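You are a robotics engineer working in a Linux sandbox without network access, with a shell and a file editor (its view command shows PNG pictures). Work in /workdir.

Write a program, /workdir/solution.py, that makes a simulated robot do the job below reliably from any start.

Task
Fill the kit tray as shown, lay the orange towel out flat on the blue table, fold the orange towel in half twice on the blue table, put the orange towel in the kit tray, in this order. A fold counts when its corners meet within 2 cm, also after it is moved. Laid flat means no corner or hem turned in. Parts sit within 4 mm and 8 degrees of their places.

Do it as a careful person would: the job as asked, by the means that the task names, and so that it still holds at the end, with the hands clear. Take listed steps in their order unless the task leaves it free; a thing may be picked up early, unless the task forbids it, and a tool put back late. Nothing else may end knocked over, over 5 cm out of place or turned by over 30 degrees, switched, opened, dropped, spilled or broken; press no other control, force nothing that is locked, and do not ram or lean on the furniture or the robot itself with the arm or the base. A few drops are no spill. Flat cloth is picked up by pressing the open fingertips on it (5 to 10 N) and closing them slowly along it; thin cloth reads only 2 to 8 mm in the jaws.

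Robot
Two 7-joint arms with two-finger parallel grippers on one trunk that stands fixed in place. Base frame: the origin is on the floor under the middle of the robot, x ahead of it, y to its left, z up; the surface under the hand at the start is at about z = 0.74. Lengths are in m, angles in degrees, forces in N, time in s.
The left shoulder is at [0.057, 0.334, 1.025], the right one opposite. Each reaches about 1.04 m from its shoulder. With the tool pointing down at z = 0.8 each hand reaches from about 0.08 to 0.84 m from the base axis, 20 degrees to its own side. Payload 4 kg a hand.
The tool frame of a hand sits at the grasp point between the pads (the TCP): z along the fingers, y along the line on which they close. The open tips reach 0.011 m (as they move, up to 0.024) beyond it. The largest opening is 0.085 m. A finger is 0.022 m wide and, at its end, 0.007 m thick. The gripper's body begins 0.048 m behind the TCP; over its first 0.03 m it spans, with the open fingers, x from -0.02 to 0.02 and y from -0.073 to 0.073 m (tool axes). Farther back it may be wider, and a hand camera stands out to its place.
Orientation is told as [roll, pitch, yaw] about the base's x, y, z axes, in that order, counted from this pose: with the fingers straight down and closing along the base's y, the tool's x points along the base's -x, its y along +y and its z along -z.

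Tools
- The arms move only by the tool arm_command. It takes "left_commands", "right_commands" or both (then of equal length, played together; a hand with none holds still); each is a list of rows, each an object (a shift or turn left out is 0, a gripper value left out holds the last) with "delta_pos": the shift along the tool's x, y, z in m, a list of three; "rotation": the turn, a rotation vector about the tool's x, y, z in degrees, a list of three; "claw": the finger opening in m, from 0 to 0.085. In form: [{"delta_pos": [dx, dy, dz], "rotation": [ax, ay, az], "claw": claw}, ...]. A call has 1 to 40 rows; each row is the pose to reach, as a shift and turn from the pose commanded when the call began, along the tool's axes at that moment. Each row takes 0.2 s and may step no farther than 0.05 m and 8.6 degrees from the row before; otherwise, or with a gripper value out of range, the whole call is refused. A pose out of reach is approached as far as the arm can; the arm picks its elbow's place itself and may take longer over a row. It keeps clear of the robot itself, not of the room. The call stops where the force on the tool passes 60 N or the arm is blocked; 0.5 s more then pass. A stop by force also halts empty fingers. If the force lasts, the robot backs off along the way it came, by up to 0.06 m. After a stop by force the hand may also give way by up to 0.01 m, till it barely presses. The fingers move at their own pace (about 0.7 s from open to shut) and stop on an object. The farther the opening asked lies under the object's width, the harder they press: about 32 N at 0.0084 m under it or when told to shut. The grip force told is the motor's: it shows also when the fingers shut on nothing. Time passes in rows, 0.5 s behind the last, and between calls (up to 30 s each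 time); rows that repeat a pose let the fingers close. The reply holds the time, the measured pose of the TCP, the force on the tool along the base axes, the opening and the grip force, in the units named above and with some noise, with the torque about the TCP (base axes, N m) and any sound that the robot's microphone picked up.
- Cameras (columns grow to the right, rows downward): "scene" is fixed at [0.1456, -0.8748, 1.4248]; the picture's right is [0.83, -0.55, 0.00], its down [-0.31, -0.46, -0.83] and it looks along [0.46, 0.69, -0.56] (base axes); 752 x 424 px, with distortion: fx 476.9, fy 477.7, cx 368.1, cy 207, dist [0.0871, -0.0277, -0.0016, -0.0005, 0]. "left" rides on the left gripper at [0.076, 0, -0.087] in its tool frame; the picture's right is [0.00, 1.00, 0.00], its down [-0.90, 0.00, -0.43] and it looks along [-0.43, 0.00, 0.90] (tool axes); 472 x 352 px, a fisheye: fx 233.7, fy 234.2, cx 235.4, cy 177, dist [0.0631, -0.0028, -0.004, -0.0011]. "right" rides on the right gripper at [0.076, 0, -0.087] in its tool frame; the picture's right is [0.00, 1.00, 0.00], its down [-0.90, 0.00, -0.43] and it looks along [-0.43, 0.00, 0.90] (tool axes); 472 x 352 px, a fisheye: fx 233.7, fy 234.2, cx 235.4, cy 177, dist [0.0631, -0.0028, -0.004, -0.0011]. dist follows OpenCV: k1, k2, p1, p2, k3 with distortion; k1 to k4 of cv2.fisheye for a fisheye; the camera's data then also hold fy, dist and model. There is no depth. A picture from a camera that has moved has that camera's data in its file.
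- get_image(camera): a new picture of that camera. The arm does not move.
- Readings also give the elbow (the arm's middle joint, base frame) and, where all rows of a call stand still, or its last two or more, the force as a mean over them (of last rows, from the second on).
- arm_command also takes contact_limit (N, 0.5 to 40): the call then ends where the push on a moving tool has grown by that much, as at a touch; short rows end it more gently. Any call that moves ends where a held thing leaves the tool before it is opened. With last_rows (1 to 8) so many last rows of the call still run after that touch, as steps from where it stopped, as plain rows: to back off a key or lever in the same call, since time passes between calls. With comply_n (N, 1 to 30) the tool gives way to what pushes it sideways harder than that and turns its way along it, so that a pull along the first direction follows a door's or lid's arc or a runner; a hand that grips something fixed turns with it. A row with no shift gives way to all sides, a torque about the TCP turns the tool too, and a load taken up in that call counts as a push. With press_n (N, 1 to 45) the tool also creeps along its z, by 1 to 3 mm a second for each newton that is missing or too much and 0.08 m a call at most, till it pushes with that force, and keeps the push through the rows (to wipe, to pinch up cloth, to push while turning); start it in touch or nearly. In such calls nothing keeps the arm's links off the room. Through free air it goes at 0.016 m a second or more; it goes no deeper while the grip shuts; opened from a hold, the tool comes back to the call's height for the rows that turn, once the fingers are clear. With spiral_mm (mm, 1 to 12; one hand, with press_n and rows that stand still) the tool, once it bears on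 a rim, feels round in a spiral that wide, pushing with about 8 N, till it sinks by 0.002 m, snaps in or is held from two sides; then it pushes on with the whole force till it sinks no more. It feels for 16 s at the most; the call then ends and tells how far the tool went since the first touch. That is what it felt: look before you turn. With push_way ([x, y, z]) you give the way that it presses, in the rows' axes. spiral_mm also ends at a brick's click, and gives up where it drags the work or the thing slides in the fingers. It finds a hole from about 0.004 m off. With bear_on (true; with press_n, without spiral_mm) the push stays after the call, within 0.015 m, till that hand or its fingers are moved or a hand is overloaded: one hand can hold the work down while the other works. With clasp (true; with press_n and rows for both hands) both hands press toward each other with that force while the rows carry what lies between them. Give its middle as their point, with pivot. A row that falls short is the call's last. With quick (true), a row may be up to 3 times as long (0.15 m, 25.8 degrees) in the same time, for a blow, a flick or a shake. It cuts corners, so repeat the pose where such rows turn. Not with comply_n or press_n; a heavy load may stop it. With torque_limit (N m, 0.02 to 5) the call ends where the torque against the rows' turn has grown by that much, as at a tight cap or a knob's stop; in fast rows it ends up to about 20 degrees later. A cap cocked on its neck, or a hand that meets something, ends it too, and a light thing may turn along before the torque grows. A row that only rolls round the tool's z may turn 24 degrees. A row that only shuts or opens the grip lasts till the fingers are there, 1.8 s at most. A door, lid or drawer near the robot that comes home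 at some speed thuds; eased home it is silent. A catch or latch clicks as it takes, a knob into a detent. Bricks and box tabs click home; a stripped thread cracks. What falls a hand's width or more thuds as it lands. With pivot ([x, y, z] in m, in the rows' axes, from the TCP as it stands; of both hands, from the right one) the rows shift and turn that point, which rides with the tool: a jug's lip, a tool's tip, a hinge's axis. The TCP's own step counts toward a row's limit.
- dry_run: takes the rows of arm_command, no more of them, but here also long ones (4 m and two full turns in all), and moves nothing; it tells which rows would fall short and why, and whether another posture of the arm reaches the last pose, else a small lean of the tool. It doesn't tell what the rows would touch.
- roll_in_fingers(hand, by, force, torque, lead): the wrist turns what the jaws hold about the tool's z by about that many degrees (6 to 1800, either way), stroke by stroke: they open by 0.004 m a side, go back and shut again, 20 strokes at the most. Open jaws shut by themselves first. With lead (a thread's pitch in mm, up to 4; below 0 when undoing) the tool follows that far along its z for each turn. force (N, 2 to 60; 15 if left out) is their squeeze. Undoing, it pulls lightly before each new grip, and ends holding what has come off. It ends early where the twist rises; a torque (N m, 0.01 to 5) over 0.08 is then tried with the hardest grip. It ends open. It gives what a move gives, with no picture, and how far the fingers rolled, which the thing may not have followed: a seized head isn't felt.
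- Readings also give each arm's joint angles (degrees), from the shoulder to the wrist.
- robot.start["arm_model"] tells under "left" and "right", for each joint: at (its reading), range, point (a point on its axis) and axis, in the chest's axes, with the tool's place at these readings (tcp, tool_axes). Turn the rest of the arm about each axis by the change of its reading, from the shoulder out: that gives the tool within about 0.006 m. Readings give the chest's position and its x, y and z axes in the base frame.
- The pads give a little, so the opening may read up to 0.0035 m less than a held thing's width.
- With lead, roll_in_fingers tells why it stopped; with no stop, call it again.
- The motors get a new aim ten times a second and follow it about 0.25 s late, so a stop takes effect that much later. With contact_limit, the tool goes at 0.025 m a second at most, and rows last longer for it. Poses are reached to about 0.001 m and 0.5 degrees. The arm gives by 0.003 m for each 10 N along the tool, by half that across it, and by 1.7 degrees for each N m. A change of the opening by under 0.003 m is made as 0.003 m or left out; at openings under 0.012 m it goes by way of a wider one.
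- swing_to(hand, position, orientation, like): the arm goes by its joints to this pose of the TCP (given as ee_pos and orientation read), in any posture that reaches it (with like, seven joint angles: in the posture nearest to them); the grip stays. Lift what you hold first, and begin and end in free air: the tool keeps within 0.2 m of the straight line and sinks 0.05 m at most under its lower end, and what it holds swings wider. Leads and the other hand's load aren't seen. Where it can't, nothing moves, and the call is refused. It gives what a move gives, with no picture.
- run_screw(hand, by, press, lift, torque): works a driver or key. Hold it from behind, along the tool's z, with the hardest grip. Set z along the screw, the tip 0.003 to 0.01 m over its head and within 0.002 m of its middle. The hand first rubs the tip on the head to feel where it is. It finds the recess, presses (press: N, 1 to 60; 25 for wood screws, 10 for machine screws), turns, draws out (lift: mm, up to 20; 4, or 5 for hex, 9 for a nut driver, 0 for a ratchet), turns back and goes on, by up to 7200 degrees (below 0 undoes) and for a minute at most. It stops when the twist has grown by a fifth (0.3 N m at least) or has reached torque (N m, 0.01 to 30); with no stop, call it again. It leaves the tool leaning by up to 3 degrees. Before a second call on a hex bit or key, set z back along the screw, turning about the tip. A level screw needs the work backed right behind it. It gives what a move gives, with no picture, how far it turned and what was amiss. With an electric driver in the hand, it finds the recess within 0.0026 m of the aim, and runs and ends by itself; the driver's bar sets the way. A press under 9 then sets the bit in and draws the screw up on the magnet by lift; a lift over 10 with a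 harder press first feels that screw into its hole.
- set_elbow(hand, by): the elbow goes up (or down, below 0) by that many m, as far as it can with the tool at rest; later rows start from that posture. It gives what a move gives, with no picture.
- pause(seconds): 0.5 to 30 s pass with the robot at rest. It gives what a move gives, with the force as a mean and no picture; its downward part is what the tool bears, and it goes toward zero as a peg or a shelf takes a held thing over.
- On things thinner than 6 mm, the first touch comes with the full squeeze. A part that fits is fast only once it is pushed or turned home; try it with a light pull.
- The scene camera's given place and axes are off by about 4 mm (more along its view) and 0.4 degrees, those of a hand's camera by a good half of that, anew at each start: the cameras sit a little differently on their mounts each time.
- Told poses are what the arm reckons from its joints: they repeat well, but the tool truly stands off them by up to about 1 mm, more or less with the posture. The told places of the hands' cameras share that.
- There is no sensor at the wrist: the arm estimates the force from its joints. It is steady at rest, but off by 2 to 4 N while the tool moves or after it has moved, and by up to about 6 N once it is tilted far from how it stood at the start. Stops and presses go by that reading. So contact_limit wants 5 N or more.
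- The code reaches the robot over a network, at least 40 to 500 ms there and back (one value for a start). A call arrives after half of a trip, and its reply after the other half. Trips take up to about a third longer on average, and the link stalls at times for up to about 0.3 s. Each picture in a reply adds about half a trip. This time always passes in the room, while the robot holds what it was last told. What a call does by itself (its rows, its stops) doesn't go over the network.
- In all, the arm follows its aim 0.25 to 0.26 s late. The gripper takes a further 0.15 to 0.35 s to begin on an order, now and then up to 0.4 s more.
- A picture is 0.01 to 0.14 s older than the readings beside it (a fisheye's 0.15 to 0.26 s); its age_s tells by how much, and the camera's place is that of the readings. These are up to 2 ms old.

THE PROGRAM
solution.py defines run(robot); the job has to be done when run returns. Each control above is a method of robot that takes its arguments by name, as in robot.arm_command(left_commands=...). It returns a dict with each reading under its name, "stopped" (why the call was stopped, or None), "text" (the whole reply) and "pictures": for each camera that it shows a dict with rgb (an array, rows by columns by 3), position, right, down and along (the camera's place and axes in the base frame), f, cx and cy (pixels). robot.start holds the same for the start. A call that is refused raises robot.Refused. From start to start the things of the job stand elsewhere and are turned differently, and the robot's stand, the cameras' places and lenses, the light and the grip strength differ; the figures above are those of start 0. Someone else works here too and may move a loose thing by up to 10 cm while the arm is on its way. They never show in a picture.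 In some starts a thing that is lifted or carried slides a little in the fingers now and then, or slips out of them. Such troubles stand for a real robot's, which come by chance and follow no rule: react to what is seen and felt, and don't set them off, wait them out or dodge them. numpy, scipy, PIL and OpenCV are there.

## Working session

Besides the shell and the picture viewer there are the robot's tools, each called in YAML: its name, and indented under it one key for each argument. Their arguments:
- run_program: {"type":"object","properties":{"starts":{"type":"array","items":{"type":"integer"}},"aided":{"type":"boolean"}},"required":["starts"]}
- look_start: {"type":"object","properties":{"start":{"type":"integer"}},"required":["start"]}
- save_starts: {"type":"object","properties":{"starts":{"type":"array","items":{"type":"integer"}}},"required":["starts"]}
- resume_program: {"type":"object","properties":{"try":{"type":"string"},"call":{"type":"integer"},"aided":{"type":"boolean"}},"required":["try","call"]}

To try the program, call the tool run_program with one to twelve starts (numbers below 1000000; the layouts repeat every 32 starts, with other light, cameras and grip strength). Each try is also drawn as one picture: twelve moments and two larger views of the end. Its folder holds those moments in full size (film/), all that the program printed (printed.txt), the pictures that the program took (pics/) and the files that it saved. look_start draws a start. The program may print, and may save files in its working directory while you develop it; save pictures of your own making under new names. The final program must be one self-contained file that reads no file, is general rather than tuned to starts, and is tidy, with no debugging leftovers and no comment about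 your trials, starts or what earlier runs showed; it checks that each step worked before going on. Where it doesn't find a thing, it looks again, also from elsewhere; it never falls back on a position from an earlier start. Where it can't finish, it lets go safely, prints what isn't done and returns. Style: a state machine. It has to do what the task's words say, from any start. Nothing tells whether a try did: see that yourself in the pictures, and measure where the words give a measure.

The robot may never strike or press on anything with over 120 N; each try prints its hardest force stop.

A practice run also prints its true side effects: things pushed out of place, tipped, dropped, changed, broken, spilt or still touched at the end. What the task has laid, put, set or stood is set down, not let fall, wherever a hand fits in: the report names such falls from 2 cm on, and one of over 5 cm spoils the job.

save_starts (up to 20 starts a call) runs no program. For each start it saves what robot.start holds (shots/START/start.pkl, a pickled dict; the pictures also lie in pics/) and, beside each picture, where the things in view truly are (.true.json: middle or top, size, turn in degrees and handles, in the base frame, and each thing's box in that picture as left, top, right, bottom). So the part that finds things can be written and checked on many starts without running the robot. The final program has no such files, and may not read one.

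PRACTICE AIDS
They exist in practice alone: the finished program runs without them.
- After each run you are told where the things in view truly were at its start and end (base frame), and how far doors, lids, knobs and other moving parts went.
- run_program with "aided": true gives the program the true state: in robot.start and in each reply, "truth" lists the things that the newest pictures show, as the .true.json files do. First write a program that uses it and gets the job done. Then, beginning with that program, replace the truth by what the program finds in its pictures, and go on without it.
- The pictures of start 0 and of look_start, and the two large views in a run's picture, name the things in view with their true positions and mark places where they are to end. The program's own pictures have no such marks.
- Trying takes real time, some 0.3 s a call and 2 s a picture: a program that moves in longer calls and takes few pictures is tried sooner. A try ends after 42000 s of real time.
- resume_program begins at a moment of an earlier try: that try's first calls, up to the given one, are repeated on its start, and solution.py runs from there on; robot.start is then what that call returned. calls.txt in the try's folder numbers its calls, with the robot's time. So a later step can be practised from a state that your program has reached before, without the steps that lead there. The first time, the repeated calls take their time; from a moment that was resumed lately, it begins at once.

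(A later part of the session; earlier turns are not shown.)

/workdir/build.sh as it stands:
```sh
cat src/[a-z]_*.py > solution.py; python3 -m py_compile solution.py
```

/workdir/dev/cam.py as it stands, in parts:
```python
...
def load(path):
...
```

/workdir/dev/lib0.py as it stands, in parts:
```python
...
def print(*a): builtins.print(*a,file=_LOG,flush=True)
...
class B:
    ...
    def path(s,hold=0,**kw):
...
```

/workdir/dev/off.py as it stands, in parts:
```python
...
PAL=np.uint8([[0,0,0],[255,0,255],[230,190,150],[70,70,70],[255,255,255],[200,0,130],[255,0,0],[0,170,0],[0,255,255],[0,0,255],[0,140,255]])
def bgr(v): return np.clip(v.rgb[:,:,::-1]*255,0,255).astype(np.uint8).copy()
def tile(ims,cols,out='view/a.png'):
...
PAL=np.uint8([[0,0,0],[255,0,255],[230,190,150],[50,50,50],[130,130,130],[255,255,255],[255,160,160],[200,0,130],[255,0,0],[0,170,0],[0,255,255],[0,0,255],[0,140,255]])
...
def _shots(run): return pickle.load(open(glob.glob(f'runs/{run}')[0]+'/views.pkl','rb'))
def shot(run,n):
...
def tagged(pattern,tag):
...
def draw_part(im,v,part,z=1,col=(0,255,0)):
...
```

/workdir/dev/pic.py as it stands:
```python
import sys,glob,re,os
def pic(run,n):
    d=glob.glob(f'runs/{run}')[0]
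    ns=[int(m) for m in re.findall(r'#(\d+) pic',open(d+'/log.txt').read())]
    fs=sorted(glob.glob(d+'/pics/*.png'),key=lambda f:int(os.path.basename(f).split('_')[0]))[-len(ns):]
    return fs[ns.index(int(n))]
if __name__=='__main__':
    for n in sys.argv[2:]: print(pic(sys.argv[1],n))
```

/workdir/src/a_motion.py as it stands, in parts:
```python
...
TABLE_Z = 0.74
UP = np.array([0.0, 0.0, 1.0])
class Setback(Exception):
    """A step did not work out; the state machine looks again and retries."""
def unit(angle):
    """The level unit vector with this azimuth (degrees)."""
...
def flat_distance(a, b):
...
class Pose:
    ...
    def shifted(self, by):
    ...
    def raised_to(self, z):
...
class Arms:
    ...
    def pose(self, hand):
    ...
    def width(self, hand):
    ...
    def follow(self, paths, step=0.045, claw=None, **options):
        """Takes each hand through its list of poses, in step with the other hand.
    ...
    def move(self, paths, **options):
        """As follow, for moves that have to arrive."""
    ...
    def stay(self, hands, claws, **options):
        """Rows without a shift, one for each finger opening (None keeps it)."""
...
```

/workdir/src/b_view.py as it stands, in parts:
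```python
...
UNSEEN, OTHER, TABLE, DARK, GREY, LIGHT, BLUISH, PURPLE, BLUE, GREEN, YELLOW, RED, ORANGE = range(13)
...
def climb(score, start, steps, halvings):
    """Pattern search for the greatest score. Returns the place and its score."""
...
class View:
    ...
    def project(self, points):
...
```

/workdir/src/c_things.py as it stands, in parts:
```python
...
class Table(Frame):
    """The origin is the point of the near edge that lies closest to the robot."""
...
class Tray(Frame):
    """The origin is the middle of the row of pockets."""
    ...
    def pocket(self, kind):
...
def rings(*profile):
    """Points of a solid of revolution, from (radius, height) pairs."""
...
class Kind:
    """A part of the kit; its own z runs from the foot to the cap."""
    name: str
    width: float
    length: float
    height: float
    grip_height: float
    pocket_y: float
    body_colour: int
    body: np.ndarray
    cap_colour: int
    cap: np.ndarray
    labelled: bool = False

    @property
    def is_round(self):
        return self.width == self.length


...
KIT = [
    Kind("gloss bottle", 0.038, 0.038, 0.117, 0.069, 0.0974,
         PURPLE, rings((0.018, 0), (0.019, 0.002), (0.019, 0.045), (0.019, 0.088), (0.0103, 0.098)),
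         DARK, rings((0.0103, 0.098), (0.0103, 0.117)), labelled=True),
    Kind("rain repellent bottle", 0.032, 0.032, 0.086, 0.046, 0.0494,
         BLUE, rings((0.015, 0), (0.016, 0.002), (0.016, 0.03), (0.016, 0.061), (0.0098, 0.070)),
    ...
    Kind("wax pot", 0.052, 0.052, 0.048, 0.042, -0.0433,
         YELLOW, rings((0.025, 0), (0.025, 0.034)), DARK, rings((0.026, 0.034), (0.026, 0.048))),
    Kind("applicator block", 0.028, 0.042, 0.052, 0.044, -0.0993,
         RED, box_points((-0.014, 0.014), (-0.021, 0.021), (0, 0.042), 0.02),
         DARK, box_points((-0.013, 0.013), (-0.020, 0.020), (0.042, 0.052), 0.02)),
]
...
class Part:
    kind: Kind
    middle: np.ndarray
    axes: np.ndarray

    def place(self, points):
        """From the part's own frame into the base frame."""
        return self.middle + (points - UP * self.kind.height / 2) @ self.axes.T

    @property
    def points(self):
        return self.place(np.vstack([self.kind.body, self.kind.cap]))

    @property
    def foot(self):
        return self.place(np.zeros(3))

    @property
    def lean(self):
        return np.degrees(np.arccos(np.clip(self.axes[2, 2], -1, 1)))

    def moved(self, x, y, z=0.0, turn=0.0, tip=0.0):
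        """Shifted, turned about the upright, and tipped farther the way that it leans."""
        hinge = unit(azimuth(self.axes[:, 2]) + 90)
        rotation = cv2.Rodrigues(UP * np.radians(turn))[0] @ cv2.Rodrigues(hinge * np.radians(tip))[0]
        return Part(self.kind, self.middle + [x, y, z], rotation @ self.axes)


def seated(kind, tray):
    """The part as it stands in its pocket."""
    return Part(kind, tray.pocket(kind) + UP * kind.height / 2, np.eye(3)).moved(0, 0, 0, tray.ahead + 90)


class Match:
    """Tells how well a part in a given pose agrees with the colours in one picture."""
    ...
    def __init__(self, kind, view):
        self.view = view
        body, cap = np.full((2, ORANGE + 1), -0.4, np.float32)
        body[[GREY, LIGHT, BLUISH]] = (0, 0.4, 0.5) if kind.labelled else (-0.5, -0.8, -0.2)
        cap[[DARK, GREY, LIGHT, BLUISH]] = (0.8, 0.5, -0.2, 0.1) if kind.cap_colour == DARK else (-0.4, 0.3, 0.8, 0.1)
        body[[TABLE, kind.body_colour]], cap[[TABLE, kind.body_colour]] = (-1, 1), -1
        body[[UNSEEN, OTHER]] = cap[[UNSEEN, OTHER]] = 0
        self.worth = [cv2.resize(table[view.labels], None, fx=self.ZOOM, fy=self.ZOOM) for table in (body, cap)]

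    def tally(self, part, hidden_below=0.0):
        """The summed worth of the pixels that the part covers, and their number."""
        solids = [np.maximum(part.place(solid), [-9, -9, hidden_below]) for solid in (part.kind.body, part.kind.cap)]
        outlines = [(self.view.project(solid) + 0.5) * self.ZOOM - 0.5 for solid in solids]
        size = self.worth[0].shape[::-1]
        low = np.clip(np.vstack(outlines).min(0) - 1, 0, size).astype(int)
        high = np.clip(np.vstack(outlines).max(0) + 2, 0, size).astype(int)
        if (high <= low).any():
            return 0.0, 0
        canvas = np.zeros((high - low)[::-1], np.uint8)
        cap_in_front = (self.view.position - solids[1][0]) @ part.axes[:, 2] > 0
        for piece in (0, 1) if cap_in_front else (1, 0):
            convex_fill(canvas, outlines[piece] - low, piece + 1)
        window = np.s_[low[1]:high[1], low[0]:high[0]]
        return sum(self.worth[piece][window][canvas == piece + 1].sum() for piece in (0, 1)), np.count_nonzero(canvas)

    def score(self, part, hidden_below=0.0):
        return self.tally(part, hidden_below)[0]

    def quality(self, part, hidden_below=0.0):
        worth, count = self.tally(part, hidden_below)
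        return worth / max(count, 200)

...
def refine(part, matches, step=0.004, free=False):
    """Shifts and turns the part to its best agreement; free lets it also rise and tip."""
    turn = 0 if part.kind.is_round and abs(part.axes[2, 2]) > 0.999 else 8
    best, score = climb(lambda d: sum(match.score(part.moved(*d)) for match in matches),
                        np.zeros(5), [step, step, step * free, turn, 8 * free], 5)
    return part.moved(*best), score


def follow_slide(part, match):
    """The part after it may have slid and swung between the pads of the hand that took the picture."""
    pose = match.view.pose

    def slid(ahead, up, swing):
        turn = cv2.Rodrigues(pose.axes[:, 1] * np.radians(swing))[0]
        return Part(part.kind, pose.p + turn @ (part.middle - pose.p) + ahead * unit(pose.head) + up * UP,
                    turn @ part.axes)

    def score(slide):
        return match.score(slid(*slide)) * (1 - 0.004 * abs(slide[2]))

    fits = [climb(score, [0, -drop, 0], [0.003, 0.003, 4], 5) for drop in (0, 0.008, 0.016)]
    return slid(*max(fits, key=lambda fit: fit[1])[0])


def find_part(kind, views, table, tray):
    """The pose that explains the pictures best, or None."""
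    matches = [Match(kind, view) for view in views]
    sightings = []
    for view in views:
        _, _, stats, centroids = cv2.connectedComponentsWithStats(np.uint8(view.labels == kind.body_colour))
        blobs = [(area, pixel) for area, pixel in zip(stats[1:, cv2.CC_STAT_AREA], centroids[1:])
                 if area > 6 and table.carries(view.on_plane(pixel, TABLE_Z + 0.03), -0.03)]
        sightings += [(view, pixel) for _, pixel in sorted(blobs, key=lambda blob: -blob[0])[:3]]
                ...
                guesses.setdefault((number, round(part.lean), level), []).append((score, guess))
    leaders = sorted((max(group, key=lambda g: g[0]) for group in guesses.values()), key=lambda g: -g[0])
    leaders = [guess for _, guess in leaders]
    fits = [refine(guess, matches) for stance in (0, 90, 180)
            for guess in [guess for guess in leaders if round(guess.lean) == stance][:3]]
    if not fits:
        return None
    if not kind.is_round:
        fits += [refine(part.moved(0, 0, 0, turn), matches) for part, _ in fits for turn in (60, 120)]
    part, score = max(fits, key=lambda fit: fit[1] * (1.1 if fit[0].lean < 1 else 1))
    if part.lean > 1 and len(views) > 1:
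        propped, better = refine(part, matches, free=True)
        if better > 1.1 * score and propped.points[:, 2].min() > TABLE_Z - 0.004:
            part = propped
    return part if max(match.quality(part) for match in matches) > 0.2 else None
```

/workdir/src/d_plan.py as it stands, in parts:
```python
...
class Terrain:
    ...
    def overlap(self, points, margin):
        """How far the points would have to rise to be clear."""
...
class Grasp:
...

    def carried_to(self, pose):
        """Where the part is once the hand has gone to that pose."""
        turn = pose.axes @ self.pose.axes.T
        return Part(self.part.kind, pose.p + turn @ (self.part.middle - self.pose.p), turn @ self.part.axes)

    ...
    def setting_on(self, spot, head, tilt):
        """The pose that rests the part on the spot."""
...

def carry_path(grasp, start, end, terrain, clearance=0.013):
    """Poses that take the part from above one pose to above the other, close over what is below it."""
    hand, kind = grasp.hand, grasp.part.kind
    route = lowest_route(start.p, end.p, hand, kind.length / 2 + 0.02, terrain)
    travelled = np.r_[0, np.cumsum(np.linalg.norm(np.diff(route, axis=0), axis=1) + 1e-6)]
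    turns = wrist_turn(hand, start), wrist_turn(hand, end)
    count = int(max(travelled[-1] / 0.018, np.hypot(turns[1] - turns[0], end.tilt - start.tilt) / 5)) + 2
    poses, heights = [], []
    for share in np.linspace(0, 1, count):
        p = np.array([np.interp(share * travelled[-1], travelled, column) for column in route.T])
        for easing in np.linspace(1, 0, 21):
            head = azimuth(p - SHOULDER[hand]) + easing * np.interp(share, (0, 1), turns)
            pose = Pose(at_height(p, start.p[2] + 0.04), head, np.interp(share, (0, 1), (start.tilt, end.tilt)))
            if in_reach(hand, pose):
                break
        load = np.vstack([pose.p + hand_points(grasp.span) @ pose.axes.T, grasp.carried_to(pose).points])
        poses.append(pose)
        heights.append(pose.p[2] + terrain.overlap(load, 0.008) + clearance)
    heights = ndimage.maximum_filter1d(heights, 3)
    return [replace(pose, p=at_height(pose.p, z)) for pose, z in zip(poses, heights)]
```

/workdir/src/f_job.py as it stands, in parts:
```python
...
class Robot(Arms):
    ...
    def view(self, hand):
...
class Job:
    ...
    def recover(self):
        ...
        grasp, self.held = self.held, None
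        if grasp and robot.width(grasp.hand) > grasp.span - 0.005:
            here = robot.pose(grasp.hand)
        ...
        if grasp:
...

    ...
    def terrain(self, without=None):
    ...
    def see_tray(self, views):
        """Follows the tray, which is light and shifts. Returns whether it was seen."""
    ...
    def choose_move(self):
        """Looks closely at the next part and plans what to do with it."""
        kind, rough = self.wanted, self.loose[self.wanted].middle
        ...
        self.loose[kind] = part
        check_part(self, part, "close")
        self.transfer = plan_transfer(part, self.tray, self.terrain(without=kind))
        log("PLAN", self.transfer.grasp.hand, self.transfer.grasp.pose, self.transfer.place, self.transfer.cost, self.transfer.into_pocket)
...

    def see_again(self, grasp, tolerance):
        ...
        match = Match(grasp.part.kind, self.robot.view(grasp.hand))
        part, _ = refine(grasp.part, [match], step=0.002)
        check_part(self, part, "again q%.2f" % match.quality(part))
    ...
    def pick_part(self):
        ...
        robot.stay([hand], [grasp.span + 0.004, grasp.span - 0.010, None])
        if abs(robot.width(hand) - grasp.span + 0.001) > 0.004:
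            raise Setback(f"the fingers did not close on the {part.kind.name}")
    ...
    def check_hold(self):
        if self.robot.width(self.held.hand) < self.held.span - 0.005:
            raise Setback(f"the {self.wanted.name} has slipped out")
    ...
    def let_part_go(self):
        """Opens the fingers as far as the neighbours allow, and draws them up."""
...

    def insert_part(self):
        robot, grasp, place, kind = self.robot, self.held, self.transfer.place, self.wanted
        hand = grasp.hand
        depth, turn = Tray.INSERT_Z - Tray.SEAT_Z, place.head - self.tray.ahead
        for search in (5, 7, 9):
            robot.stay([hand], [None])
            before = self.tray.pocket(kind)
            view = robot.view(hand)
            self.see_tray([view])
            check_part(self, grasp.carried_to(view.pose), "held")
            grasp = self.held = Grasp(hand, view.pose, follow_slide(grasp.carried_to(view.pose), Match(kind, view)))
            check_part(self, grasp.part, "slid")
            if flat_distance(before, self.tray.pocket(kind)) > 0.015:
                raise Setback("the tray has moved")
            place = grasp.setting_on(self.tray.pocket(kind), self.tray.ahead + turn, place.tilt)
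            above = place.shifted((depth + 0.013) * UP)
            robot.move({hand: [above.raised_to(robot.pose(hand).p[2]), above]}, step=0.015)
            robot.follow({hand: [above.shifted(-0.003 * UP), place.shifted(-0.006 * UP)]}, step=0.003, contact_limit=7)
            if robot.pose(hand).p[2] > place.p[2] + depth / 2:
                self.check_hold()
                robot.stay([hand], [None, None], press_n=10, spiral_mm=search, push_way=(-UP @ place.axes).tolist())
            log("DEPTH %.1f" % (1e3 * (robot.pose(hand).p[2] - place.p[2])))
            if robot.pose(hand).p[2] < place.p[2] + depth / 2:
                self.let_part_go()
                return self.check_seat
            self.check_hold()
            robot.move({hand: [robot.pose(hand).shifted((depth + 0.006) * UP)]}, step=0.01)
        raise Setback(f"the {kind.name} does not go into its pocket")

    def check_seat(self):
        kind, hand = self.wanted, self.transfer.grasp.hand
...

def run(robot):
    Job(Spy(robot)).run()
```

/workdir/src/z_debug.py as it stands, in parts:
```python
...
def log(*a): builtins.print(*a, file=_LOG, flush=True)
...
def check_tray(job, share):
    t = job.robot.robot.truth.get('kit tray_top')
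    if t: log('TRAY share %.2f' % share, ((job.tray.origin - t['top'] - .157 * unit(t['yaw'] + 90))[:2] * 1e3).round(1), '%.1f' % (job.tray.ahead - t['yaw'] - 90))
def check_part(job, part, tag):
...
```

View /workdir/view/a.png

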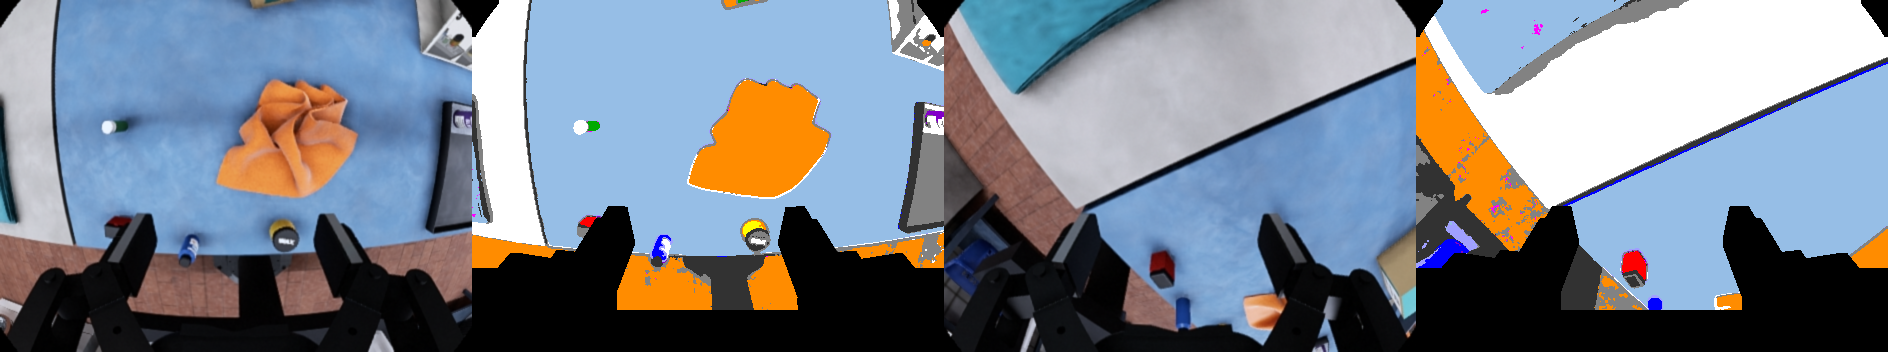

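```bash
cd /workdir && python3 - <<'E'
import re
p='src/c_things.py';s=open(p).read()
s=s[:s.index('def follow_slide')]+s[s.index('def find_part'):]
s=s.replace("""    labelled: bool = False
""","""    labelled: bool = False
    give: float = 0.0015  # how much less than its width it reads in the jaws
""").replace("(0.042, 0.052), 0.02)),","(0.042, 0.052), 0.02), give=0.005),")
s=s.replace("""        self.worth = [cv2.resize(table[view.labels], None, fx=self.ZOOM, fy=self.ZOOM) for table in (body, cap)]

    def tally(self, part, hidden_below=0.0):
        \"\"\"The summed worth of the pixels that the part covers, and their number.\"\"\"
        solids = [np.maximum(part.place(solid), [-9, -9, hidden_below]) for solid in (part.kind.body, part.kind.cap)]
""","""        layers = body[view.labels], cap[view.labels], np.float32(view.labels == kind.body_colour)
        self.body, self.cap, self.own = (cv2.resize(layer, None, fx=self.ZOOM, fy=self.ZOOM) for layer in layers)

    def tally(self, part):
        \"\"\"Of the pixels that the part covers: their worth, their number, and the number in its own colour.\"\"\"
        floor = [-np.inf, -np.inf, Tray.INSERT_Z if part.is_seated else 0]
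        solids = [np.maximum(part.place(solid), floor) for solid in (part.kind.body, part.kind.cap)]
""").replace("self.worth[0].shape","self.body.shape").replace("return 0.0, 0\n","return 0.0, 0, 0.0\n")
s=s.replace("""        return sum(self.worth[piece][window][canvas == piece + 1].sum() for piece in (0, 1)), np.count_nonzero(canvas)

    def score(self, part, hidden_below=0.0):
        return self.tally(part, hidden_below)[0]

    def quality(self, part, hidden_below=0.0):
        worth, count = self.tally(part, hidden_below)
""","""        body, cap = canvas == 1, canvas == 2
        worth = self.body[window][body].sum() + self.cap[window][cap].sum()
        return worth, np.count_nonzero(canvas), self.own[window][body].sum()

    def score(self, part):
        return self.tally(part)[0]

    def quality(self, part):
        worth, count, _ = self.tally(part)
""")
s=s.replace("""    axes: np.ndarray

    def place""","""    axes: np.ndarray
    is_seated: bool = False

    def place""")
s=s.replace("""    return Part(kind, tray.pocket(kind) + UP * kind.height / 2, np.eye(3)).moved(0, 0, 0, tray.ahead + 90)
""","""    axes = Rotation.from_euler("z", tray.ahead + 90, degrees=True).as_matrix()
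    return Part(kind, tray.pocket(kind) + UP * kind.height / 2, axes, is_seated=True)
""")
s=s.replace("""    part, score = max(fits, key=lambda fit: fit[1] * (1.1 if fit[0].lean < 1 else 1))
    if part.lean > 1 and len(views) > 1:
        propped, better = refine(part, matches, free=True)
        if better > 1.1 * score and propped.points[:, 2].min() > TABLE_Z - 0.004:
            part = propped
""","""
    def evidence(part):
        worth, _, own = np.sum([match.tally(part) for match in matches], axis=0)
        return min(worth, 6 * own) * (1.1 if part.lean < 1 else 1) * (1.15 if part.is_seated else 1)

    part = max([*fits, seated(kind, tray)], key=evidence)
    if part.lean > 1 and len(views) > 1:
        propped = refine(part, matches, free=True)
        if evidence(propped) > 1.1 * evidence(part) and propped.points[:, 2].min() > TABLE_Z - 0.004:
            part = propped
""").replace("for part, _ in fits for turn","for part in fits for turn").replace("    best, score = climb(lambda d: sum(match.score","    best, _ = climb(lambda d: sum(match.score").replace("""                        np.zeros(5), [step, step, step * free, turn, 8 * free], 5)
    return part.moved(*best), score""","""                    np.zeros(5), [step, step, step * free, turn, 8 * free], 5)
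    return part.moved(*best)""")
open(p,'w').write(s)

p='src/d_plan.py';s=open(p).read()
s=s.replace("""    def carried_to(self, pose):""","""    def is_held_at(self, width):
        return abs(width - self.span + self.part.kind.give) < 0.004

    def carried_to(self, pose):""")
s=s.replace("clearance=0.013):","clearance=0.011):").replace("""        heights.append(pose.p[2] + terrain.overlap(load, 0.008) + clearance)
""","""        rise = terrain.overlap(load, 0.008)
        hurdle = load[:, 2].min() + rise - TABLE_Z
        heights.append(pose.p[2] + rise + clearance + min(0.2 * hurdle, 0.008))
""")
open(p,'w').write(s)

p='src/f_job.py';s=open(p).read()
s=s.replace("part, _ = refine(","part = refine(")
s=s.replace("if grasp and robot.width(grasp.hand) > grasp.span - 0.005:","if grasp and robot.width(grasp.hand) > grasp.span - 0.008:")
s=s.replace("if abs(robot.width(hand) - grasp.span + 0.001) > 0.004:","if not grasp.is_held_at(robot.width(hand)):")
s=s.replace("if self.robot.width(self.held.hand) < self.held.span - 0.005:","if not self.held.is_held_at(self.robot.width(self.held.hand)):")
a=s.index("    def insert_part"); b=s.index("def run(robot)")
s=s[:a]+'''    def insert_part(self):
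        """Lowers the part into its pocket, feeling round for it if it lands on the rim."""
        robot, grasp, kind = self.robot, self.held, self.wanted
        hand, before = grasp.hand, self.tray
        depth = Tray.INSERT_Z - Tray.SEAT_Z
        robot.stay([hand], [None])
        self.see_tray([robot.view(hand)])
        check_part(self, grasp.carried_to(robot.pose(hand)), "held")
        if flat_distance(before.pocket(kind), self.tray.pocket(kind)) > 0.015:
            raise Setback("the tray has moved")
        planned = self.transfer.place
        place = grasp.setting_on(self.tray.pocket(kind), planned.head + self.tray.ahead - before.ahead, planned.tilt)

        def left_to_go():
            log("DEPTH %.1f" % (1e3 * (robot.pose(hand).p[2] - place.p[2])))
            return robot.pose(hand).p[2] - place.p[2]

        above = place.shifted((depth + 0.015) * UP)
        robot.move({hand: [above.raised_to(robot.pose(hand).p[2]), above]}, step=0.015)
        robot.follow({hand: [above.shifted(-0.003 * UP), place.shifted(-0.006 * UP)]}, step=0.003, contact_limit=7)
        self.check_hold()
        if abs(left_to_go() - depth) < 0.007:
            robot.stay([hand], [None, None], press_n=10, spiral_mm=6, push_way=(-UP @ place.axes).tolist())
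        if left_to_go() > depth - 0.007:
            raise Setback(f"the {kind.name} does not go into its pocket")
        self.let_part_go()
        return self.choose_move


'''+s[b:]
s=s.replace('''        check_part(self, part, "close")
''','''        check_part(self, part, "close" + " SEATED" * part.is_seated)
        if part.is_seated:
            self.filled.append(self.loose.pop(kind).kind)
            return self.survey if self.wanted else None
''').replace("Looks closely at the next part and plans what to do with it.","Looks closely at the next part, and ticks it off or plans its next move.")
open(p,'w').write(s)
E
sh build.sh
cat > /tmp/t2.py <<'E'
exec(open('dev/off.py').read())
for d in sorted(glob.glob('runs/022_*')):
    run=os.path.basename(d); S=_shots(run); ns=sorted(S); seen=set(); o=[]
    for r,n,l in tagged(run,'PART .{5} (close)'):
        k=[k for k in KIT if k.name[:5]==l[5:10]][0]
        T=S[n]['truth']; key=(k.name,tuple(np.round(T[k.name]['centre'],2)))
        if key in seen: continue
        seen.add(key)
        vs=[shot(run,m)[0] for m in ns[ns.index(n)-1:ns.index(n)+1]]
        c=np.array(T['blue table_top']['top']); tb=Table(np.array([c[0]-.364,0,0]),0,c[1]-.64,c[1]+.64)
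        t=T['kit tray_top']; tr=Tray(np.array(t['top'])+.157*unit(t['yaw']+90),t['yaw']+90)
        p=find_part(k,vs,tb,tr); t=T[k.name]
        o.append(k.name[0]+(' None' if not p else ' %.0f%s'%(1e3*np.linalg.norm(p.middle-t['centre']),'S'*p.is_seated)+(' L%.0f/%.0f'%(p.lean,t['tilt']) if max(p.lean,t['tilt'])>5 else ''))+('s' if np.linalg.norm(seated(k,tr).middle-t['centre'])<.005 else ''))
    print(run,', '.join(o))
E
python3 /tmp/t2.py
```

```text
022_start0 g 1, g 1, r 1, r 2, s 1, w 1, w 1, a 0, a 1
022_start12 g 2, g 1Ss, r 2, r 1, r 1Ss, r 1, r 1, s 2, w 3, w 1 L49/41, w 3, w 1 L47/40
022_start18 g 1, r 2, s 1, s 0, w 1, w 27s
022_start20 g 1, g 1, r 2, s 2, s 1, w 1, w 1, w 1, a 2, a 2
022_start28 g 1, r 0, r 1, s 2, s 0Ss, w 1, a 1, a 1
022_start6 g 1, g 1, r 6, s 2, s 0, w 1, w 23s
```

```bash
cd /workdir && cat > /tmp/t3.py <<'E'
exec(open('dev/off.py').read())
ims=[]
for run in ('022_start18','022_start6'):
    S=_shots(run); ns=sorted(S); k=KIT[3]
    n=[n for r,n,l in tagged(run,'PART wax p close')][1]
    T=S[n]['truth'];vs=[shot(run,m)[0] for m in ns[ns.index(n)-1:ns.index(n)+1]]
    c=np.array(T['blue table_top']['top']); tb=Table(np.array([c[0]-.364,0,0]),0,c[1]-.64,c[1]+.64)
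    t=T['kit tray_top']; tr=Tray(np.array(t['top'])+.157*unit(t['yaw']+90),t['yaw']+90)
    p=find_part(k,vs,tb,tr); q=seated(k,tr)
    for v in vs:
        print(Match(k,v).tally(p),Match(k,v).tally(q))
        x,y=np.int32(v.project(q.middle)*3)
        for im in (bgr(v),PAL[v.labels]):
            im=cv2.resize(im,None,fx=3,fy=3); draw_part(im,v,p,3); ims.append(im[max(y-120,0):y+120,x-120:x+120])
tile(ims,4)
E
rm -f view/a.png; python3 /tmp/t3.py
```

```text
(np.float32(1909.5664), np.int64(16639), np.float32(915.0)) (np.float32(2229.5776), np.int64(11121), np.float32(532.55554))
(np.float32(8958.567), np.int64(25193), np.float32(0.0)) (np.float32(7646.278), np.int64(20174), np.float32(204.0))
(np.float32(9422.789), np.int64(22773), np.float32(1945.2222)) (np.float32(8915.445), np.int64(16807), np.float32(1095.0))
(np.float32(8436.111), np.int64(22866), np.float32(2458.6667)) (np.float32(9131.634), np.int64(16705), np.float32(1189.7778))
```

View /workdir/view/a.png

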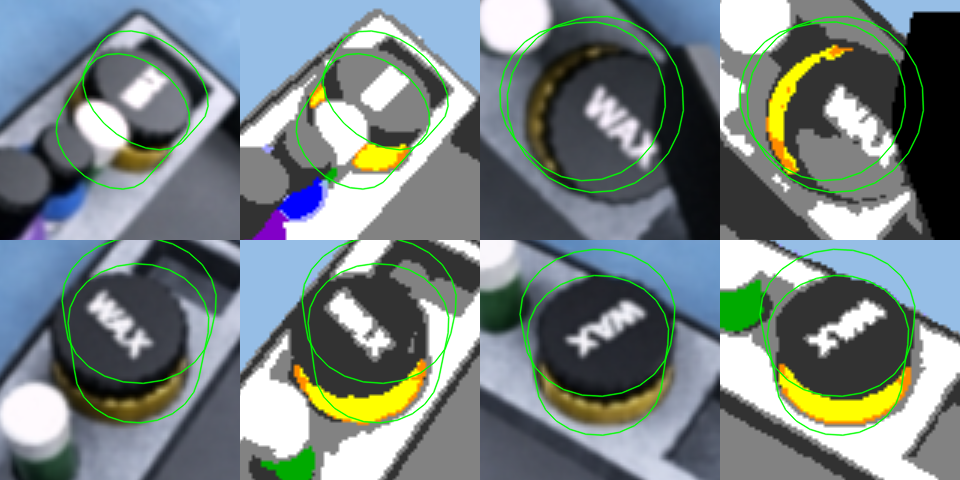

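```bash
cd /workdir && python3 - <<'E'
p='src/c_things.py';s=open(p).read()
s=s.replace("self.own[window][body].sum()","self.own[window][canvas > 0].sum()").replace("(1.15 if part.is_seated else 1)","(1.25 if part.is_seated else 1)")
s=s.replace("rings((0.025, 0), (0.025, 0.034)), DARK, rings((0.026, 0.034), (0.026, 0.048)))","rings((0.0255, 0), (0.0255, 0.036)), DARK, rings((0.025, 0.036), (0.025, 0.048)))")
open(p,'w').write(s)
E
python3 /tmp/t2.py; sh build.sh
```

```text
022_start0 g 1, g 1, r 1, r 2, s 1, w 1, w 1, a 0, a 1
022_start12 g 2, g 1Ss, r 2, r 1, r 1Ss, r 1, r 1, s 2, w 2, w 1 L45/41, w 2, w 3 L46/40
022_start18 g 1, r 2, s 1, s 0, w 0, w 1Ss
022_start20 g 1, g 1, r 2, s 2, s 1, w 2, w 2, w 1, a 2, a 2
022_start28 g 1, r 0, r 1, s 2, s 0Ss, w 1, a 1, a 1
022_start6 g 1, g 1, r 6, s 2, s 0, w 0, w 2Ss
```

run_program:
  starts: [0,20,12,18,28,6,13,26]
  aided: true

```text
start 0: the program ran to its end; ended at 586 s after 296 calls; force stops 0; side effects: none; picture: runs/023_start0/film.png
truly, at the start (base frame, m): gloss bottle middle [0.771, 0.319, 0.798], turned 16.0 degrees; rain repellent bottle middle [0.522, 0.451, 0.783], turned 104.0 degrees; scent vial middle [0.456, -0.041, 0.773], turned 102.0 degrees; wax pot middle [0.582, 0.357, 0.764], turned 113.0 degrees; applicator block middle [0.687, 0.208, 0.766], turned -104.0 degrees; orange towel middle [0.661, 0.061, 0.76], its own corners [[0.711, 0.133, 0.743], [0.746, -0.009, 0.748], [0.653, -0.071, 0.743], [0.568, 0.214, 0.743]], 36% lying open; blue table top [0.744, -0.11, 0.74], turned -90.0 degrees; kit tray top [0.545, -0.445, 0.744], turned -90.0 degrees
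truly, at the end (base frame, m): gloss bottle middle [0.701, -0.348, 0.806], turned -64.0 degrees; rain repellent bottle middle [0.634, -0.414, 0.76], turned 16.0 degrees; scent vial middle [0.456, -0.041, 0.773], turned 102.0 degrees; wax pot middle [0.582, 0.357, 0.764], turned 113.0 degrees; applicator block middle [0.687, 0.208, 0.766], turned -104.0 degrees; orange towel middle [0.661, 0.061, 0.76], its own corners [[0.711, 0.133, 0.743], [0.746, -0.009, 0.748], [0.653, -0.071, 0.743], [0.568, 0.214, 0.743]], 36% lying open; blue table top [0.744, -0.11, 0.74], turned -90.0 degrees; kit tray top [0.544, -0.445, 0.744], turned -90.0 degrees; kit tray middle [0.579, -0.445, 0.756], turned -90.0 degrees; leaflet middle [0.888, -0.408, 0.873], turned -94.0 degrees; folded t-shirt middle [0.615, 0.878, 0.769], turned -89.0 degrees; folded t-shirt middle [0.611, 0.868, 0.749], turned -91.0 degrees

start 20: the program ran to its end; ended at 504 s after 256 calls; force stops 0; side effects: none; picture: runs/023_start20/film.png
truly, at the start (base frame, m): gloss bottle middle [0.525, 0.296, 0.798], turned 134.0 degrees; rain repellent bottle middle [0.483, 0.167, 0.783], turned -44.0 degrees; scent vial middle [0.743, 0.309, 0.773], turned 57.0 degrees; wax pot middle [0.52, 0.467, 0.764], turned 48.0 degrees; applicator block middle [0.644, 0.341, 0.766], turned 132.0 degrees; orange towel middle [0.712, 0.057, 0.759], its own corners [[0.752, 0.111, 0.743], [0.792, -0.021, 0.744], [0.706, -0.078, 0.754], [0.628, 0.207, 0.743]], 35% lying open; blue table top [0.794, -0.11, 0.74], turned -90.0 degrees; kit tray top [0.595, -0.445, 0.744], turned -90.0 degrees
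truly, at the end (base frame, m): gloss bottle middle [0.753, -0.349, 0.806], turned 74.0 degrees; rain repellent bottle middle [0.752, -0.396, 0.791], turned -29.0 degrees; scent vial middle [0.752, -0.438, 0.781], turned -86.0 degrees; wax pot middle [0.751, -0.489, 0.772], turned -94.0 degrees; applicator block middle [0.753, -0.545, 0.774], turned -90.0 degrees; orange towel middle [0.712, 0.057, 0.759], its own corners [[0.752, 0.111, 0.743], [0.792, -0.021, 0.744], [0.706, -0.078, 0.754], [0.628, 0.207, 0.743]], 35% lying open; blue table top [0.794, -0.11, 0.74], turned -90.0 degrees; kit tray top [0.595, -0.445, 0.744], turned -90.0 degrees; kit tray middle [0.63, -0.445, 0.756], turned -90.0 degrees; folded t-shirt middle [0.665, 0.878, 0.769], turned -89.0 degrees; folded t-shirt middle [0.661, 0.868, 0.749], turned -91.0 degrees; leaflet middle [1.005, -0.433, 0.873], turned -84.0 degrees; wheel nut middle [0.635, -1.04, 0.755], turned -90.0 degrees

start 12: the program ran to its end; ended at 502 s after 231 calls; force stops 0; side effects: none; picture: runs/023_start12/film.png
truly, at the start (base frame, m): gloss bottle middle [0.583, 0.283, 0.798], turned 81.0 degrees; rain repellent bottle middle [0.732, 0.223, 0.783], turned 79.0 degrees; scent vial middle [0.554, 0.095, 0.773], turned -8.0 degrees; wax pot middle [0.506, 0.17, 0.764], turned 90.0 degrees; applicator block middle [0.761, 0.288, 0.766], turned 90.0 degrees; orange towel middle [0.767, 0.047, 0.76], its own corners [[0.814, 0.124, 0.744], [0.853, -0.023, 0.745], [0.767, -0.088, 0.758], [0.677, 0.193, 0.743]], 35% lying open; blue table top [0.844, -0.11, 0.74], turned -90.0 degrees; kit tray top [0.645, -0.445, 0.744], turned -90.0 degrees; kit tray middle [0.68, -0.445, 0.756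], turned -90.0 degrees
truly, at the end (base frame, m): gloss bottle middle [0.882, -0.266, 0.759], turned -172.0 degrees; rain repellent bottle middle [0.732, 0.223, 0.783], turned 79.0 degrees; scent vial middle [0.554, 0.095, 0.773], turned -8.0 degrees; wax pot middle [0.506, 0.17, 0.764], turned 90.0 degrees; applicator block middle [0.761, 0.288, 0.766], turned 90.0 degrees; orange towel middle [0.767, 0.047, 0.76], its own corners [[0.814, 0.124, 0.744], [0.853, -0.023, 0.745], [0.767, -0.088, 0.758], [0.677, 0.193, 0.743]], 35% lying open; blue table top [0.844, -0.11, 0.74], turned -90.0 degrees; kit tray top [0.645, -0.445, 0.744], turned -90.0 degrees; kit tray middle [0.68, -0.445, 0.756], turned -90.0 degrees; leaflet middle [1.054, -0.472, 0.873], turned -72.0 degrees; folded t-shirt middle [0.715, 0.878, 0.769], turned -89.0 degrees

start 18: the program ran to its end; ended at 566 s after 231 calls; force stops 0; side effects: none; picture: runs/023_start18/film.png
truly, at the start (base frame, m): gloss bottle middle [0.488, 0.161, 0.798], turned 3.0 degrees; rain repellent bottle middle [0.457, 0.005, 0.783], turned 8.0 degrees; scent vial middle [0.707, 0.235, 0.773], turned 18.0 degrees; wax pot middle [0.713, 0.159, 0.764], turned 24.0 degrees; applicator block middle [0.434, 0.297, 0.766], turned 177.0 degrees; orange towel middle [0.607, -0.036, 0.76], its own corners [[0.657, 0.05, 0.745], [0.707, -0.083, 0.745], [0.635, -0.171, 0.758], [0.482, 0.088, 0.743]], 36% lying open; blue table top [0.744, -0.21, 0.74], turned -90.0 degrees; kit tray top [0.545, -0.545, 0.744], turned -90.0 degrees; kit tray middle [0.58, -0.545, 0.756], turned -90.0 degrees
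truly, at the end (base frame, m): gloss bottle middle [0.704, -0.459, 0.806], turned -59.0 degrees; rain repellent bottle middle [0.702, -0.508, 0.791], turned -83.0 degrees; scent vial middle [0.701, -0.549, 0.781], turned -148.0 degrees; wax pot middle [0.7, -0.601, 0.772], turned -97.0 degrees; applicator block middle [0.698, -0.657, 0.774], turned 87.0 degrees; orange towel middle [0.607, -0.036, 0.76], its own corners [[0.657, 0.05, 0.745], [0.707, -0.083, 0.745], [0.635, -0.171, 0.758], [0.48, 0.088, 0.743]], 35% lying open; blue table top [0.744, -0.21, 0.74], turned -90.0 degrees; kit tray top [0.544, -0.551, 0.744], turned -92.0 degrees; kit tray middle [0.579, -0.553, 0.756], turned -92.0 degrees; folded t-shirt middle [0.615, 0.778, 0.769], turned -89.0 degrees; folded t-shirt middle [0.611, 0.768, 0.749], turned -91.0 degrees; leaflet middle [0.925, -0.591, 0.873], turned -73.0 degrees

start 28: the program ran to its end; ended at 429 s after 213 calls; force stops 0; side effects: none; picture: runs/023_start28/film.png
truly, at the start (base frame, m): gloss bottle middle [0.461, 0.426, 0.798], turned 125.0 degrees; rain repellent bottle middle [0.447, 0.243, 0.783], turned -98.0 degrees; scent vial middle [0.53, 0.344, 0.773], turned 124.0 degrees; wax pot middle [0.439, 0.157, 0.764], turned -13.0 degrees; applicator block middle [0.824, 0.368, 0.766], turned 116.0 degrees; orange towel middle [0.633, 0.089, 0.76], its own corners [[0.681, 0.133, 0.743], [0.698, -0.002, 0.748], [0.614, -0.042, 0.757], [0.573, 0.249, 0.743]], 34% lying open; blue table top [0.744, -0.11, 0.74], turned -90.0 degrees; kit tray top [0.545, -0.445, 0.744], turned -90.0 degrees
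truly, at the end (base frame, m): gloss bottle middle [0.703, -0.346, 0.806], turned 65.0 degrees; rain repellent bottle middle [0.702, -0.394, 0.791], turned -68.0 degrees; scent vial middle [0.702, -0.436, 0.781], turned 154.0 degrees; wax pot middle [0.702, -0.488, 0.772], turned -117.0 degrees; applicator block middle [0.702, -0.544, 0.774], turned -90.0 degrees; orange towel middle [0.633, 0.089, 0.76], its own corners [[0.681, 0.133, 0.743], [0.698, -0.002, 0.748], [0.614, -0.042, 0.757], [0.573, 0.249, 0.743]], 34% lying open; blue table top [0.744, -0.11, 0.74], turned -90.0 degrees; kit tray top [0.545, -0.444, 0.744], turned -90.0 degrees; kit tray middle [0.58, -0.444, 0.756], turned -90.0 degrees; folded t-shirt middle [0.615, 0.878, 0.769], turned -89.0 degrees; folded t-shirt middle [0.611, 0.868, 0.749], turned -91.0 degrees; leaflet middle [0.96, -0.438, 0.873], turned -88.0 degrees; wheel nut middle [0.585, -1.04, 0.755], turned -90.0 degrees

start 6: the program ran to its end; ended at 485 s after 229 calls; force stops 0; side effects: none; picture: runs/023_start6/film.png
truly, at the start (base frame, m): gloss bottle middle [0.622, 0.216, 0.798], turned -87.0 degrees; rain repellent bottle middle [0.456, 0.188, 0.783], turned 14.0 degrees; scent vial middle [0.698, 0.316, 0.773], turned -123.0 degrees; wax pot middle [0.479, 0.0, 0.764], turned -100.0 degrees; applicator block middle [0.493, 0.34, 0.766], turned -6.0 degrees; orange towel middle [0.682, -0.016, 0.759], its own corners [[0.718, 0.059, 0.743], [0.77, -0.082, 0.743], [0.681, -0.147, 0.743], [0.583, 0.133, 0.743]], 36% lying open; blue table top [0.794, -0.16, 0.74], turned -90.0 degrees; kit tray top [0.595, -0.495, 0.744], turned -90.0 degrees
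truly, at the end (base frame, m): gloss bottle middle [0.754, -0.397, 0.806], turned -132.0 degrees; rain repellent bottle middle [0.755, -0.443, 0.791], turned 15.0 degrees; scent vial middle [0.755, -0.485, 0.781], turned 88.0 degrees; wax pot middle [0.755, -0.538, 0.772], turned 154.0 degrees; applicator block middle [0.754, -0.592, 0.774], turned -90.0 degrees; orange towel middle [0.682, -0.016, 0.759], its own corners [[0.718, 0.059, 0.743], [0.77, -0.082, 0.743], [0.681, -0.147, 0.743], [0.583, 0.133, 0.743]], 36% lying open; blue table top [0.794, -0.16, 0.74], turned -90.0 degrees; kit tray top [0.597, -0.493, 0.744], turned -90.0 degrees; kit tray middle [0.632, -0.493, 0.756], turned -90.0 degrees; leaflet middle [0.965, -0.527, 0.873], turned -91.0 degrees; folded t-shirt middle [0.665, 0.828, 0.769], turned -89.0 degrees; folded t-shirt middle [0.661, 0.818, 0.749], turned -91.0 degrees

start 13: the program ran to its end; ended at 660 s after 354 calls; force stops 0; side effects: none; picture: runs/023_start13/film.png
truly, at the start (base frame, m): gloss bottle middle [0.512, 0.421, 0.798], turned -148.0 degrees; rain repellent bottle middle [0.579, 0.377, 0.783], turned -33.0 degrees; scent vial middle [0.576, 0.486, 0.773], turned -163.0 degrees; wax pot middle [0.519, 0.204, 0.764], turned 9.0 degrees; applicator block middle [0.66, 0.535, 0.766], turned 7.0 degrees; orange towel middle [0.747, 0.222, 0.761], its own corners [[0.808, 0.299, 0.745], [0.834, 0.156, 0.743], [0.751, 0.086, 0.758], [0.658, 0.363, 0.743]], 35% lying open; blue table top [0.844, -0.01, 0.74], turned -90.0 degrees; kit tray top [0.645, -0.345, 0.744], turned -90.0 degrees; kit tray middle [0.68, -0.345, 0.756], turned -90.0 degrees
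truly, at the end (base frame, m): gloss bottle middle [0.802, -0.247, 0.806], turned 149.0 degrees; rain repellent bottle middle [0.803, -0.294, 0.791], turned -109.0 degrees; scent vial middle [0.576, 0.486, 0.773], turned -163.0 degrees; wax pot middle [0.519, 0.204, 0.764], turned 9.0 degrees; applicator block middle [0.66, 0.535, 0.766], turned 7.0 degrees; orange towel middle [0.747, 0.222, 0.761], its own corners [[0.808, 0.299, 0.745], [0.834, 0.156, 0.743], [0.751, 0.086, 0.758], [0.658, 0.363, 0.743]], 35% lying open; blue table top [0.844, -0.01, 0.74], turned -90.0 degrees; kit tray top [0.646, -0.344, 0.744], turned -90.0 degrees; wheel nut middle [0.59, -0.95, 0.755], turned -90.0 degrees

start 26: the program ran to its end; ended at 496 s after 229 calls; force stops 0; side effects: none; picture: runs/023_start26/film.png
truly, at the start (base frame, m): gloss bottle middle [0.648, 0.336, 0.798], turned 19.0 degrees; rain repellent bottle middle [0.733, 0.221, 0.783], turned -126.0 degrees; scent vial middle [0.492, 0.215, 0.773], turned -178.0 degrees; wax pot middle [0.548, 0.293, 0.764], turned 170.0 degrees; applicator block middle [0.718, 0.338, 0.766], turned 46.0 degrees; orange towel middle [0.739, 0.081, 0.759], its own corners [[0.779, 0.163, 0.743], [0.833, 0.027, 0.749], [0.762, -0.043, 0.743], [0.625, 0.218, 0.743]], 35% lying open; blue table top [0.844, -0.11, 0.74], turned -90.0 degrees; kit tray top [0.645, -0.445, 0.744], turned -90.0 degrees
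truly, at the end (base frame, m): gloss bottle middle [0.804, -0.348, 0.806], turned -27.0 degrees; rain repellent bottle middle [0.803, -0.397, 0.791], turned -70.0 degrees; scent vial middle [0.803, -0.438, 0.781], turned -178.0 degrees; wax pot middle [0.803, -0.488, 0.772], turned 65.0 degrees; applicator block middle [0.803, -0.544, 0.774], turned 90.0 degrees; orange towel middle [0.739, 0.081, 0.759], its own corners [[0.779, 0.163, 0.743], [0.833, 0.027, 0.749], [0.762, -0.043, 0.743], [0.625, 0.218, 0.743]], 35% lying open; blue table top [0.844, -0.11, 0.74], turned -90.0 degrees; kit tray top [0.646, -0.445, 0.744], turned -90.0 degrees; kit tray middle [0.681, -0.445, 0.756], turned -90.0 degrees; leaflet middle [1.041, -0.394, 0.873], turned -97.0 degrees; folded t-shirt middle [0.715, 0.878, 0.769], turned -89.0 degrees; wheel nut middle [0.685, -1.04, 0.755], turned -90.0 degrees
```

```bash
cd /workdir && for s in 0 12 13; do echo == $s; grep -v '^   #' runs/023_start$s/log.txt | grep -E "SETBACK|held|DEPTH|close" | sed -e 's/PART //; s/  */ /g; s/lean //' | cut -c1-100 | awk '!s[$0]++' | head -14 | tr '\n' '|'; echo; done; grep -B5 -A3 "left the tool" runs/023_start12/log.txt | cut -c1-200 | head -14; grep -B4 -A1 "left the tool" runs/023_start0/log.txt | cut -c1-200 | tail -8
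```

```text
== 0
gloss close [0.8 0.1 0.5] 0/0 |gloss close [-0.2 0. 0.5] 0/0 |gloss held [ 2.1 -0.1 0.6] 0/0 |DEPTH -0.0|gloss close SEATED [ 1.6 -0.3 0.5] 0/0 |rain close [-0. 1.1 0. ] 0/0 |rain close [1. 0.2 0. ] 0/0 |SETBACK a move ended early (stopped in row 29 (right hand): the held thing left the tool; the comman|rain close [ 1.1 -2.1 0. ] 90/90 |SETBACK no hand gets at the rain repellent bottle|rain close [ 1.1 -1.8 0. ] 90/90 |rain close [ 0.9 -2.1 0. ] 90/90 |rain close [ 0.9 -2.3 0. ] 90/90 |rain close [ 1.5 -2.3 0. ] 90/90 |
== 12
gloss close [-0.7 -1.4 0.5] 0/0 |SETBACK a move ended early (stopped in row 40 (right hand): the held thing left the tool; the comman|gloss close [0.6 1.2 0. ] 90/90 |SETBACK no hand gets at the gloss bottle|gloss close [0.6 0.3 0. ] 90/90 |gloss close [0.6 0.7 0. ] 90/90 |gloss close [0.4 1.1 0. ] 90/90 |gloss close [0.4 0.9 0. ] 90/90 |gloss close [0.8 1.3 0. ] 90/90 |gloss close [0.8 0.7 0. ] 90/90 |gloss close [0.5 0.9 0. ] 90/90 |gloss close [0.8 0.9 0. ] 90/90 |gloss close [0.7 0.9 0. ] 90/90 |
== 13
gloss close [ 0.7 -1.5 0.5] 0/0 |gloss held [-1.4 0.8 0.9] 0/0 |DEPTH 0.6|gloss close SEATED [-1.7 1.5 0.5] 0/0 |rain close [ 0.6 -2.3 0. ] 0/0 |SETBACK a move ended early (stopped in row 23 (left hand): the held thing left the tool; the command|rain close [-0.9 -2.3 0. ] 0/0 |rain held [-1.2 -0.2 0.3] 0/1 |DEPTH -0.2|rain close SEATED [-0.4 -0.5 0. ] 0/0 |scent close [ 1. -2.2 0. ] 0/0 |SETBACK the scent vial has moved|scent close [ 0.7 -2. 0. ] 0/0 |scent close [ 1. -1.9 0. ] 0/0 |
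   #37 pic right
PART gloss again q0.72 [0.2 0.2 0.5] lean 0/0 
   #38 82.7 r [0.5799, 0.281, 0.8159] [0.1, 30.1, -135.2] F [-0.2, -0.1, 0.2] w 0.0363 30.4 q [40, 64, -27, 56, 42, 38, -30]  
STATE carry_part
CARRY 41 [0.011 0.011 0.011 0.011 0.011 0.011 0.011 0.011 0.011 0.011 0.011 0.011 0.049 0.049]
   #39 91.5 r [0.8009, -0.3127, 0.8654] [-0.1, 30.1, -177.3] F [0.5, -0.9, 1.9] w 0.0264 2.2 q [-12, 52, -25, 72, 35, 32, -22]  ['stopped in row 40 (right hand): the held thing left the tool; the comm
SETBACK a move ended early (stopped in row 40 (right hand): the held thing left the tool; the commanded pose is now the measured one)
STATE recover
   #40 93.0 r [0.8005, -0.3125, 0.8653] [-0.1, 30.0, -177.2] F [0.6, -0.8, -0.3] w 0.0423 0.0 q [-12, 52, -25, 72, 35, 32, -22]  
   #41 93.9 l [0.3645, 0.7749, 1.0415] [-0.2, 15.1, -124.9] F [1.6, -0.6, 0.2] w 0.0852 0.0 q [-38, 22, 26, 83, -13, 62, 11]  
PART rain  again q0.79 [ 0.3 -0.7  0. ] lean 0/0 
   #106 226.1 r [0.4684, 0.0521, 0.7942] [0.0, 0.0, -134.6] F [0.8, -0.6, 0.2] w 0.0308 30.5 q [18, 60, -50, 79, 48, 63, -31]  
STATE carry_part
CARRY 33 [0.011 0.011 0.011 0.011 0.011 0.011 0.011 0.013 0.049 0.068 0.047]
   #107 232.8 r [0.6256, -0.377, 0.857] [-0.2, -0.1, 105.3] F [-0.5, 0.0, 0.2] w 0.0224 0.1 q [-19, 48, -28, 75, 23, 62, -86]  ['stopped in row 29 (right hand): the held thing left the tool; the comma
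SETBACK a move ended early (stopped in row 29 (right hand): the held thing left the tool; the commanded pose is now the measured one)
STATE recover
```

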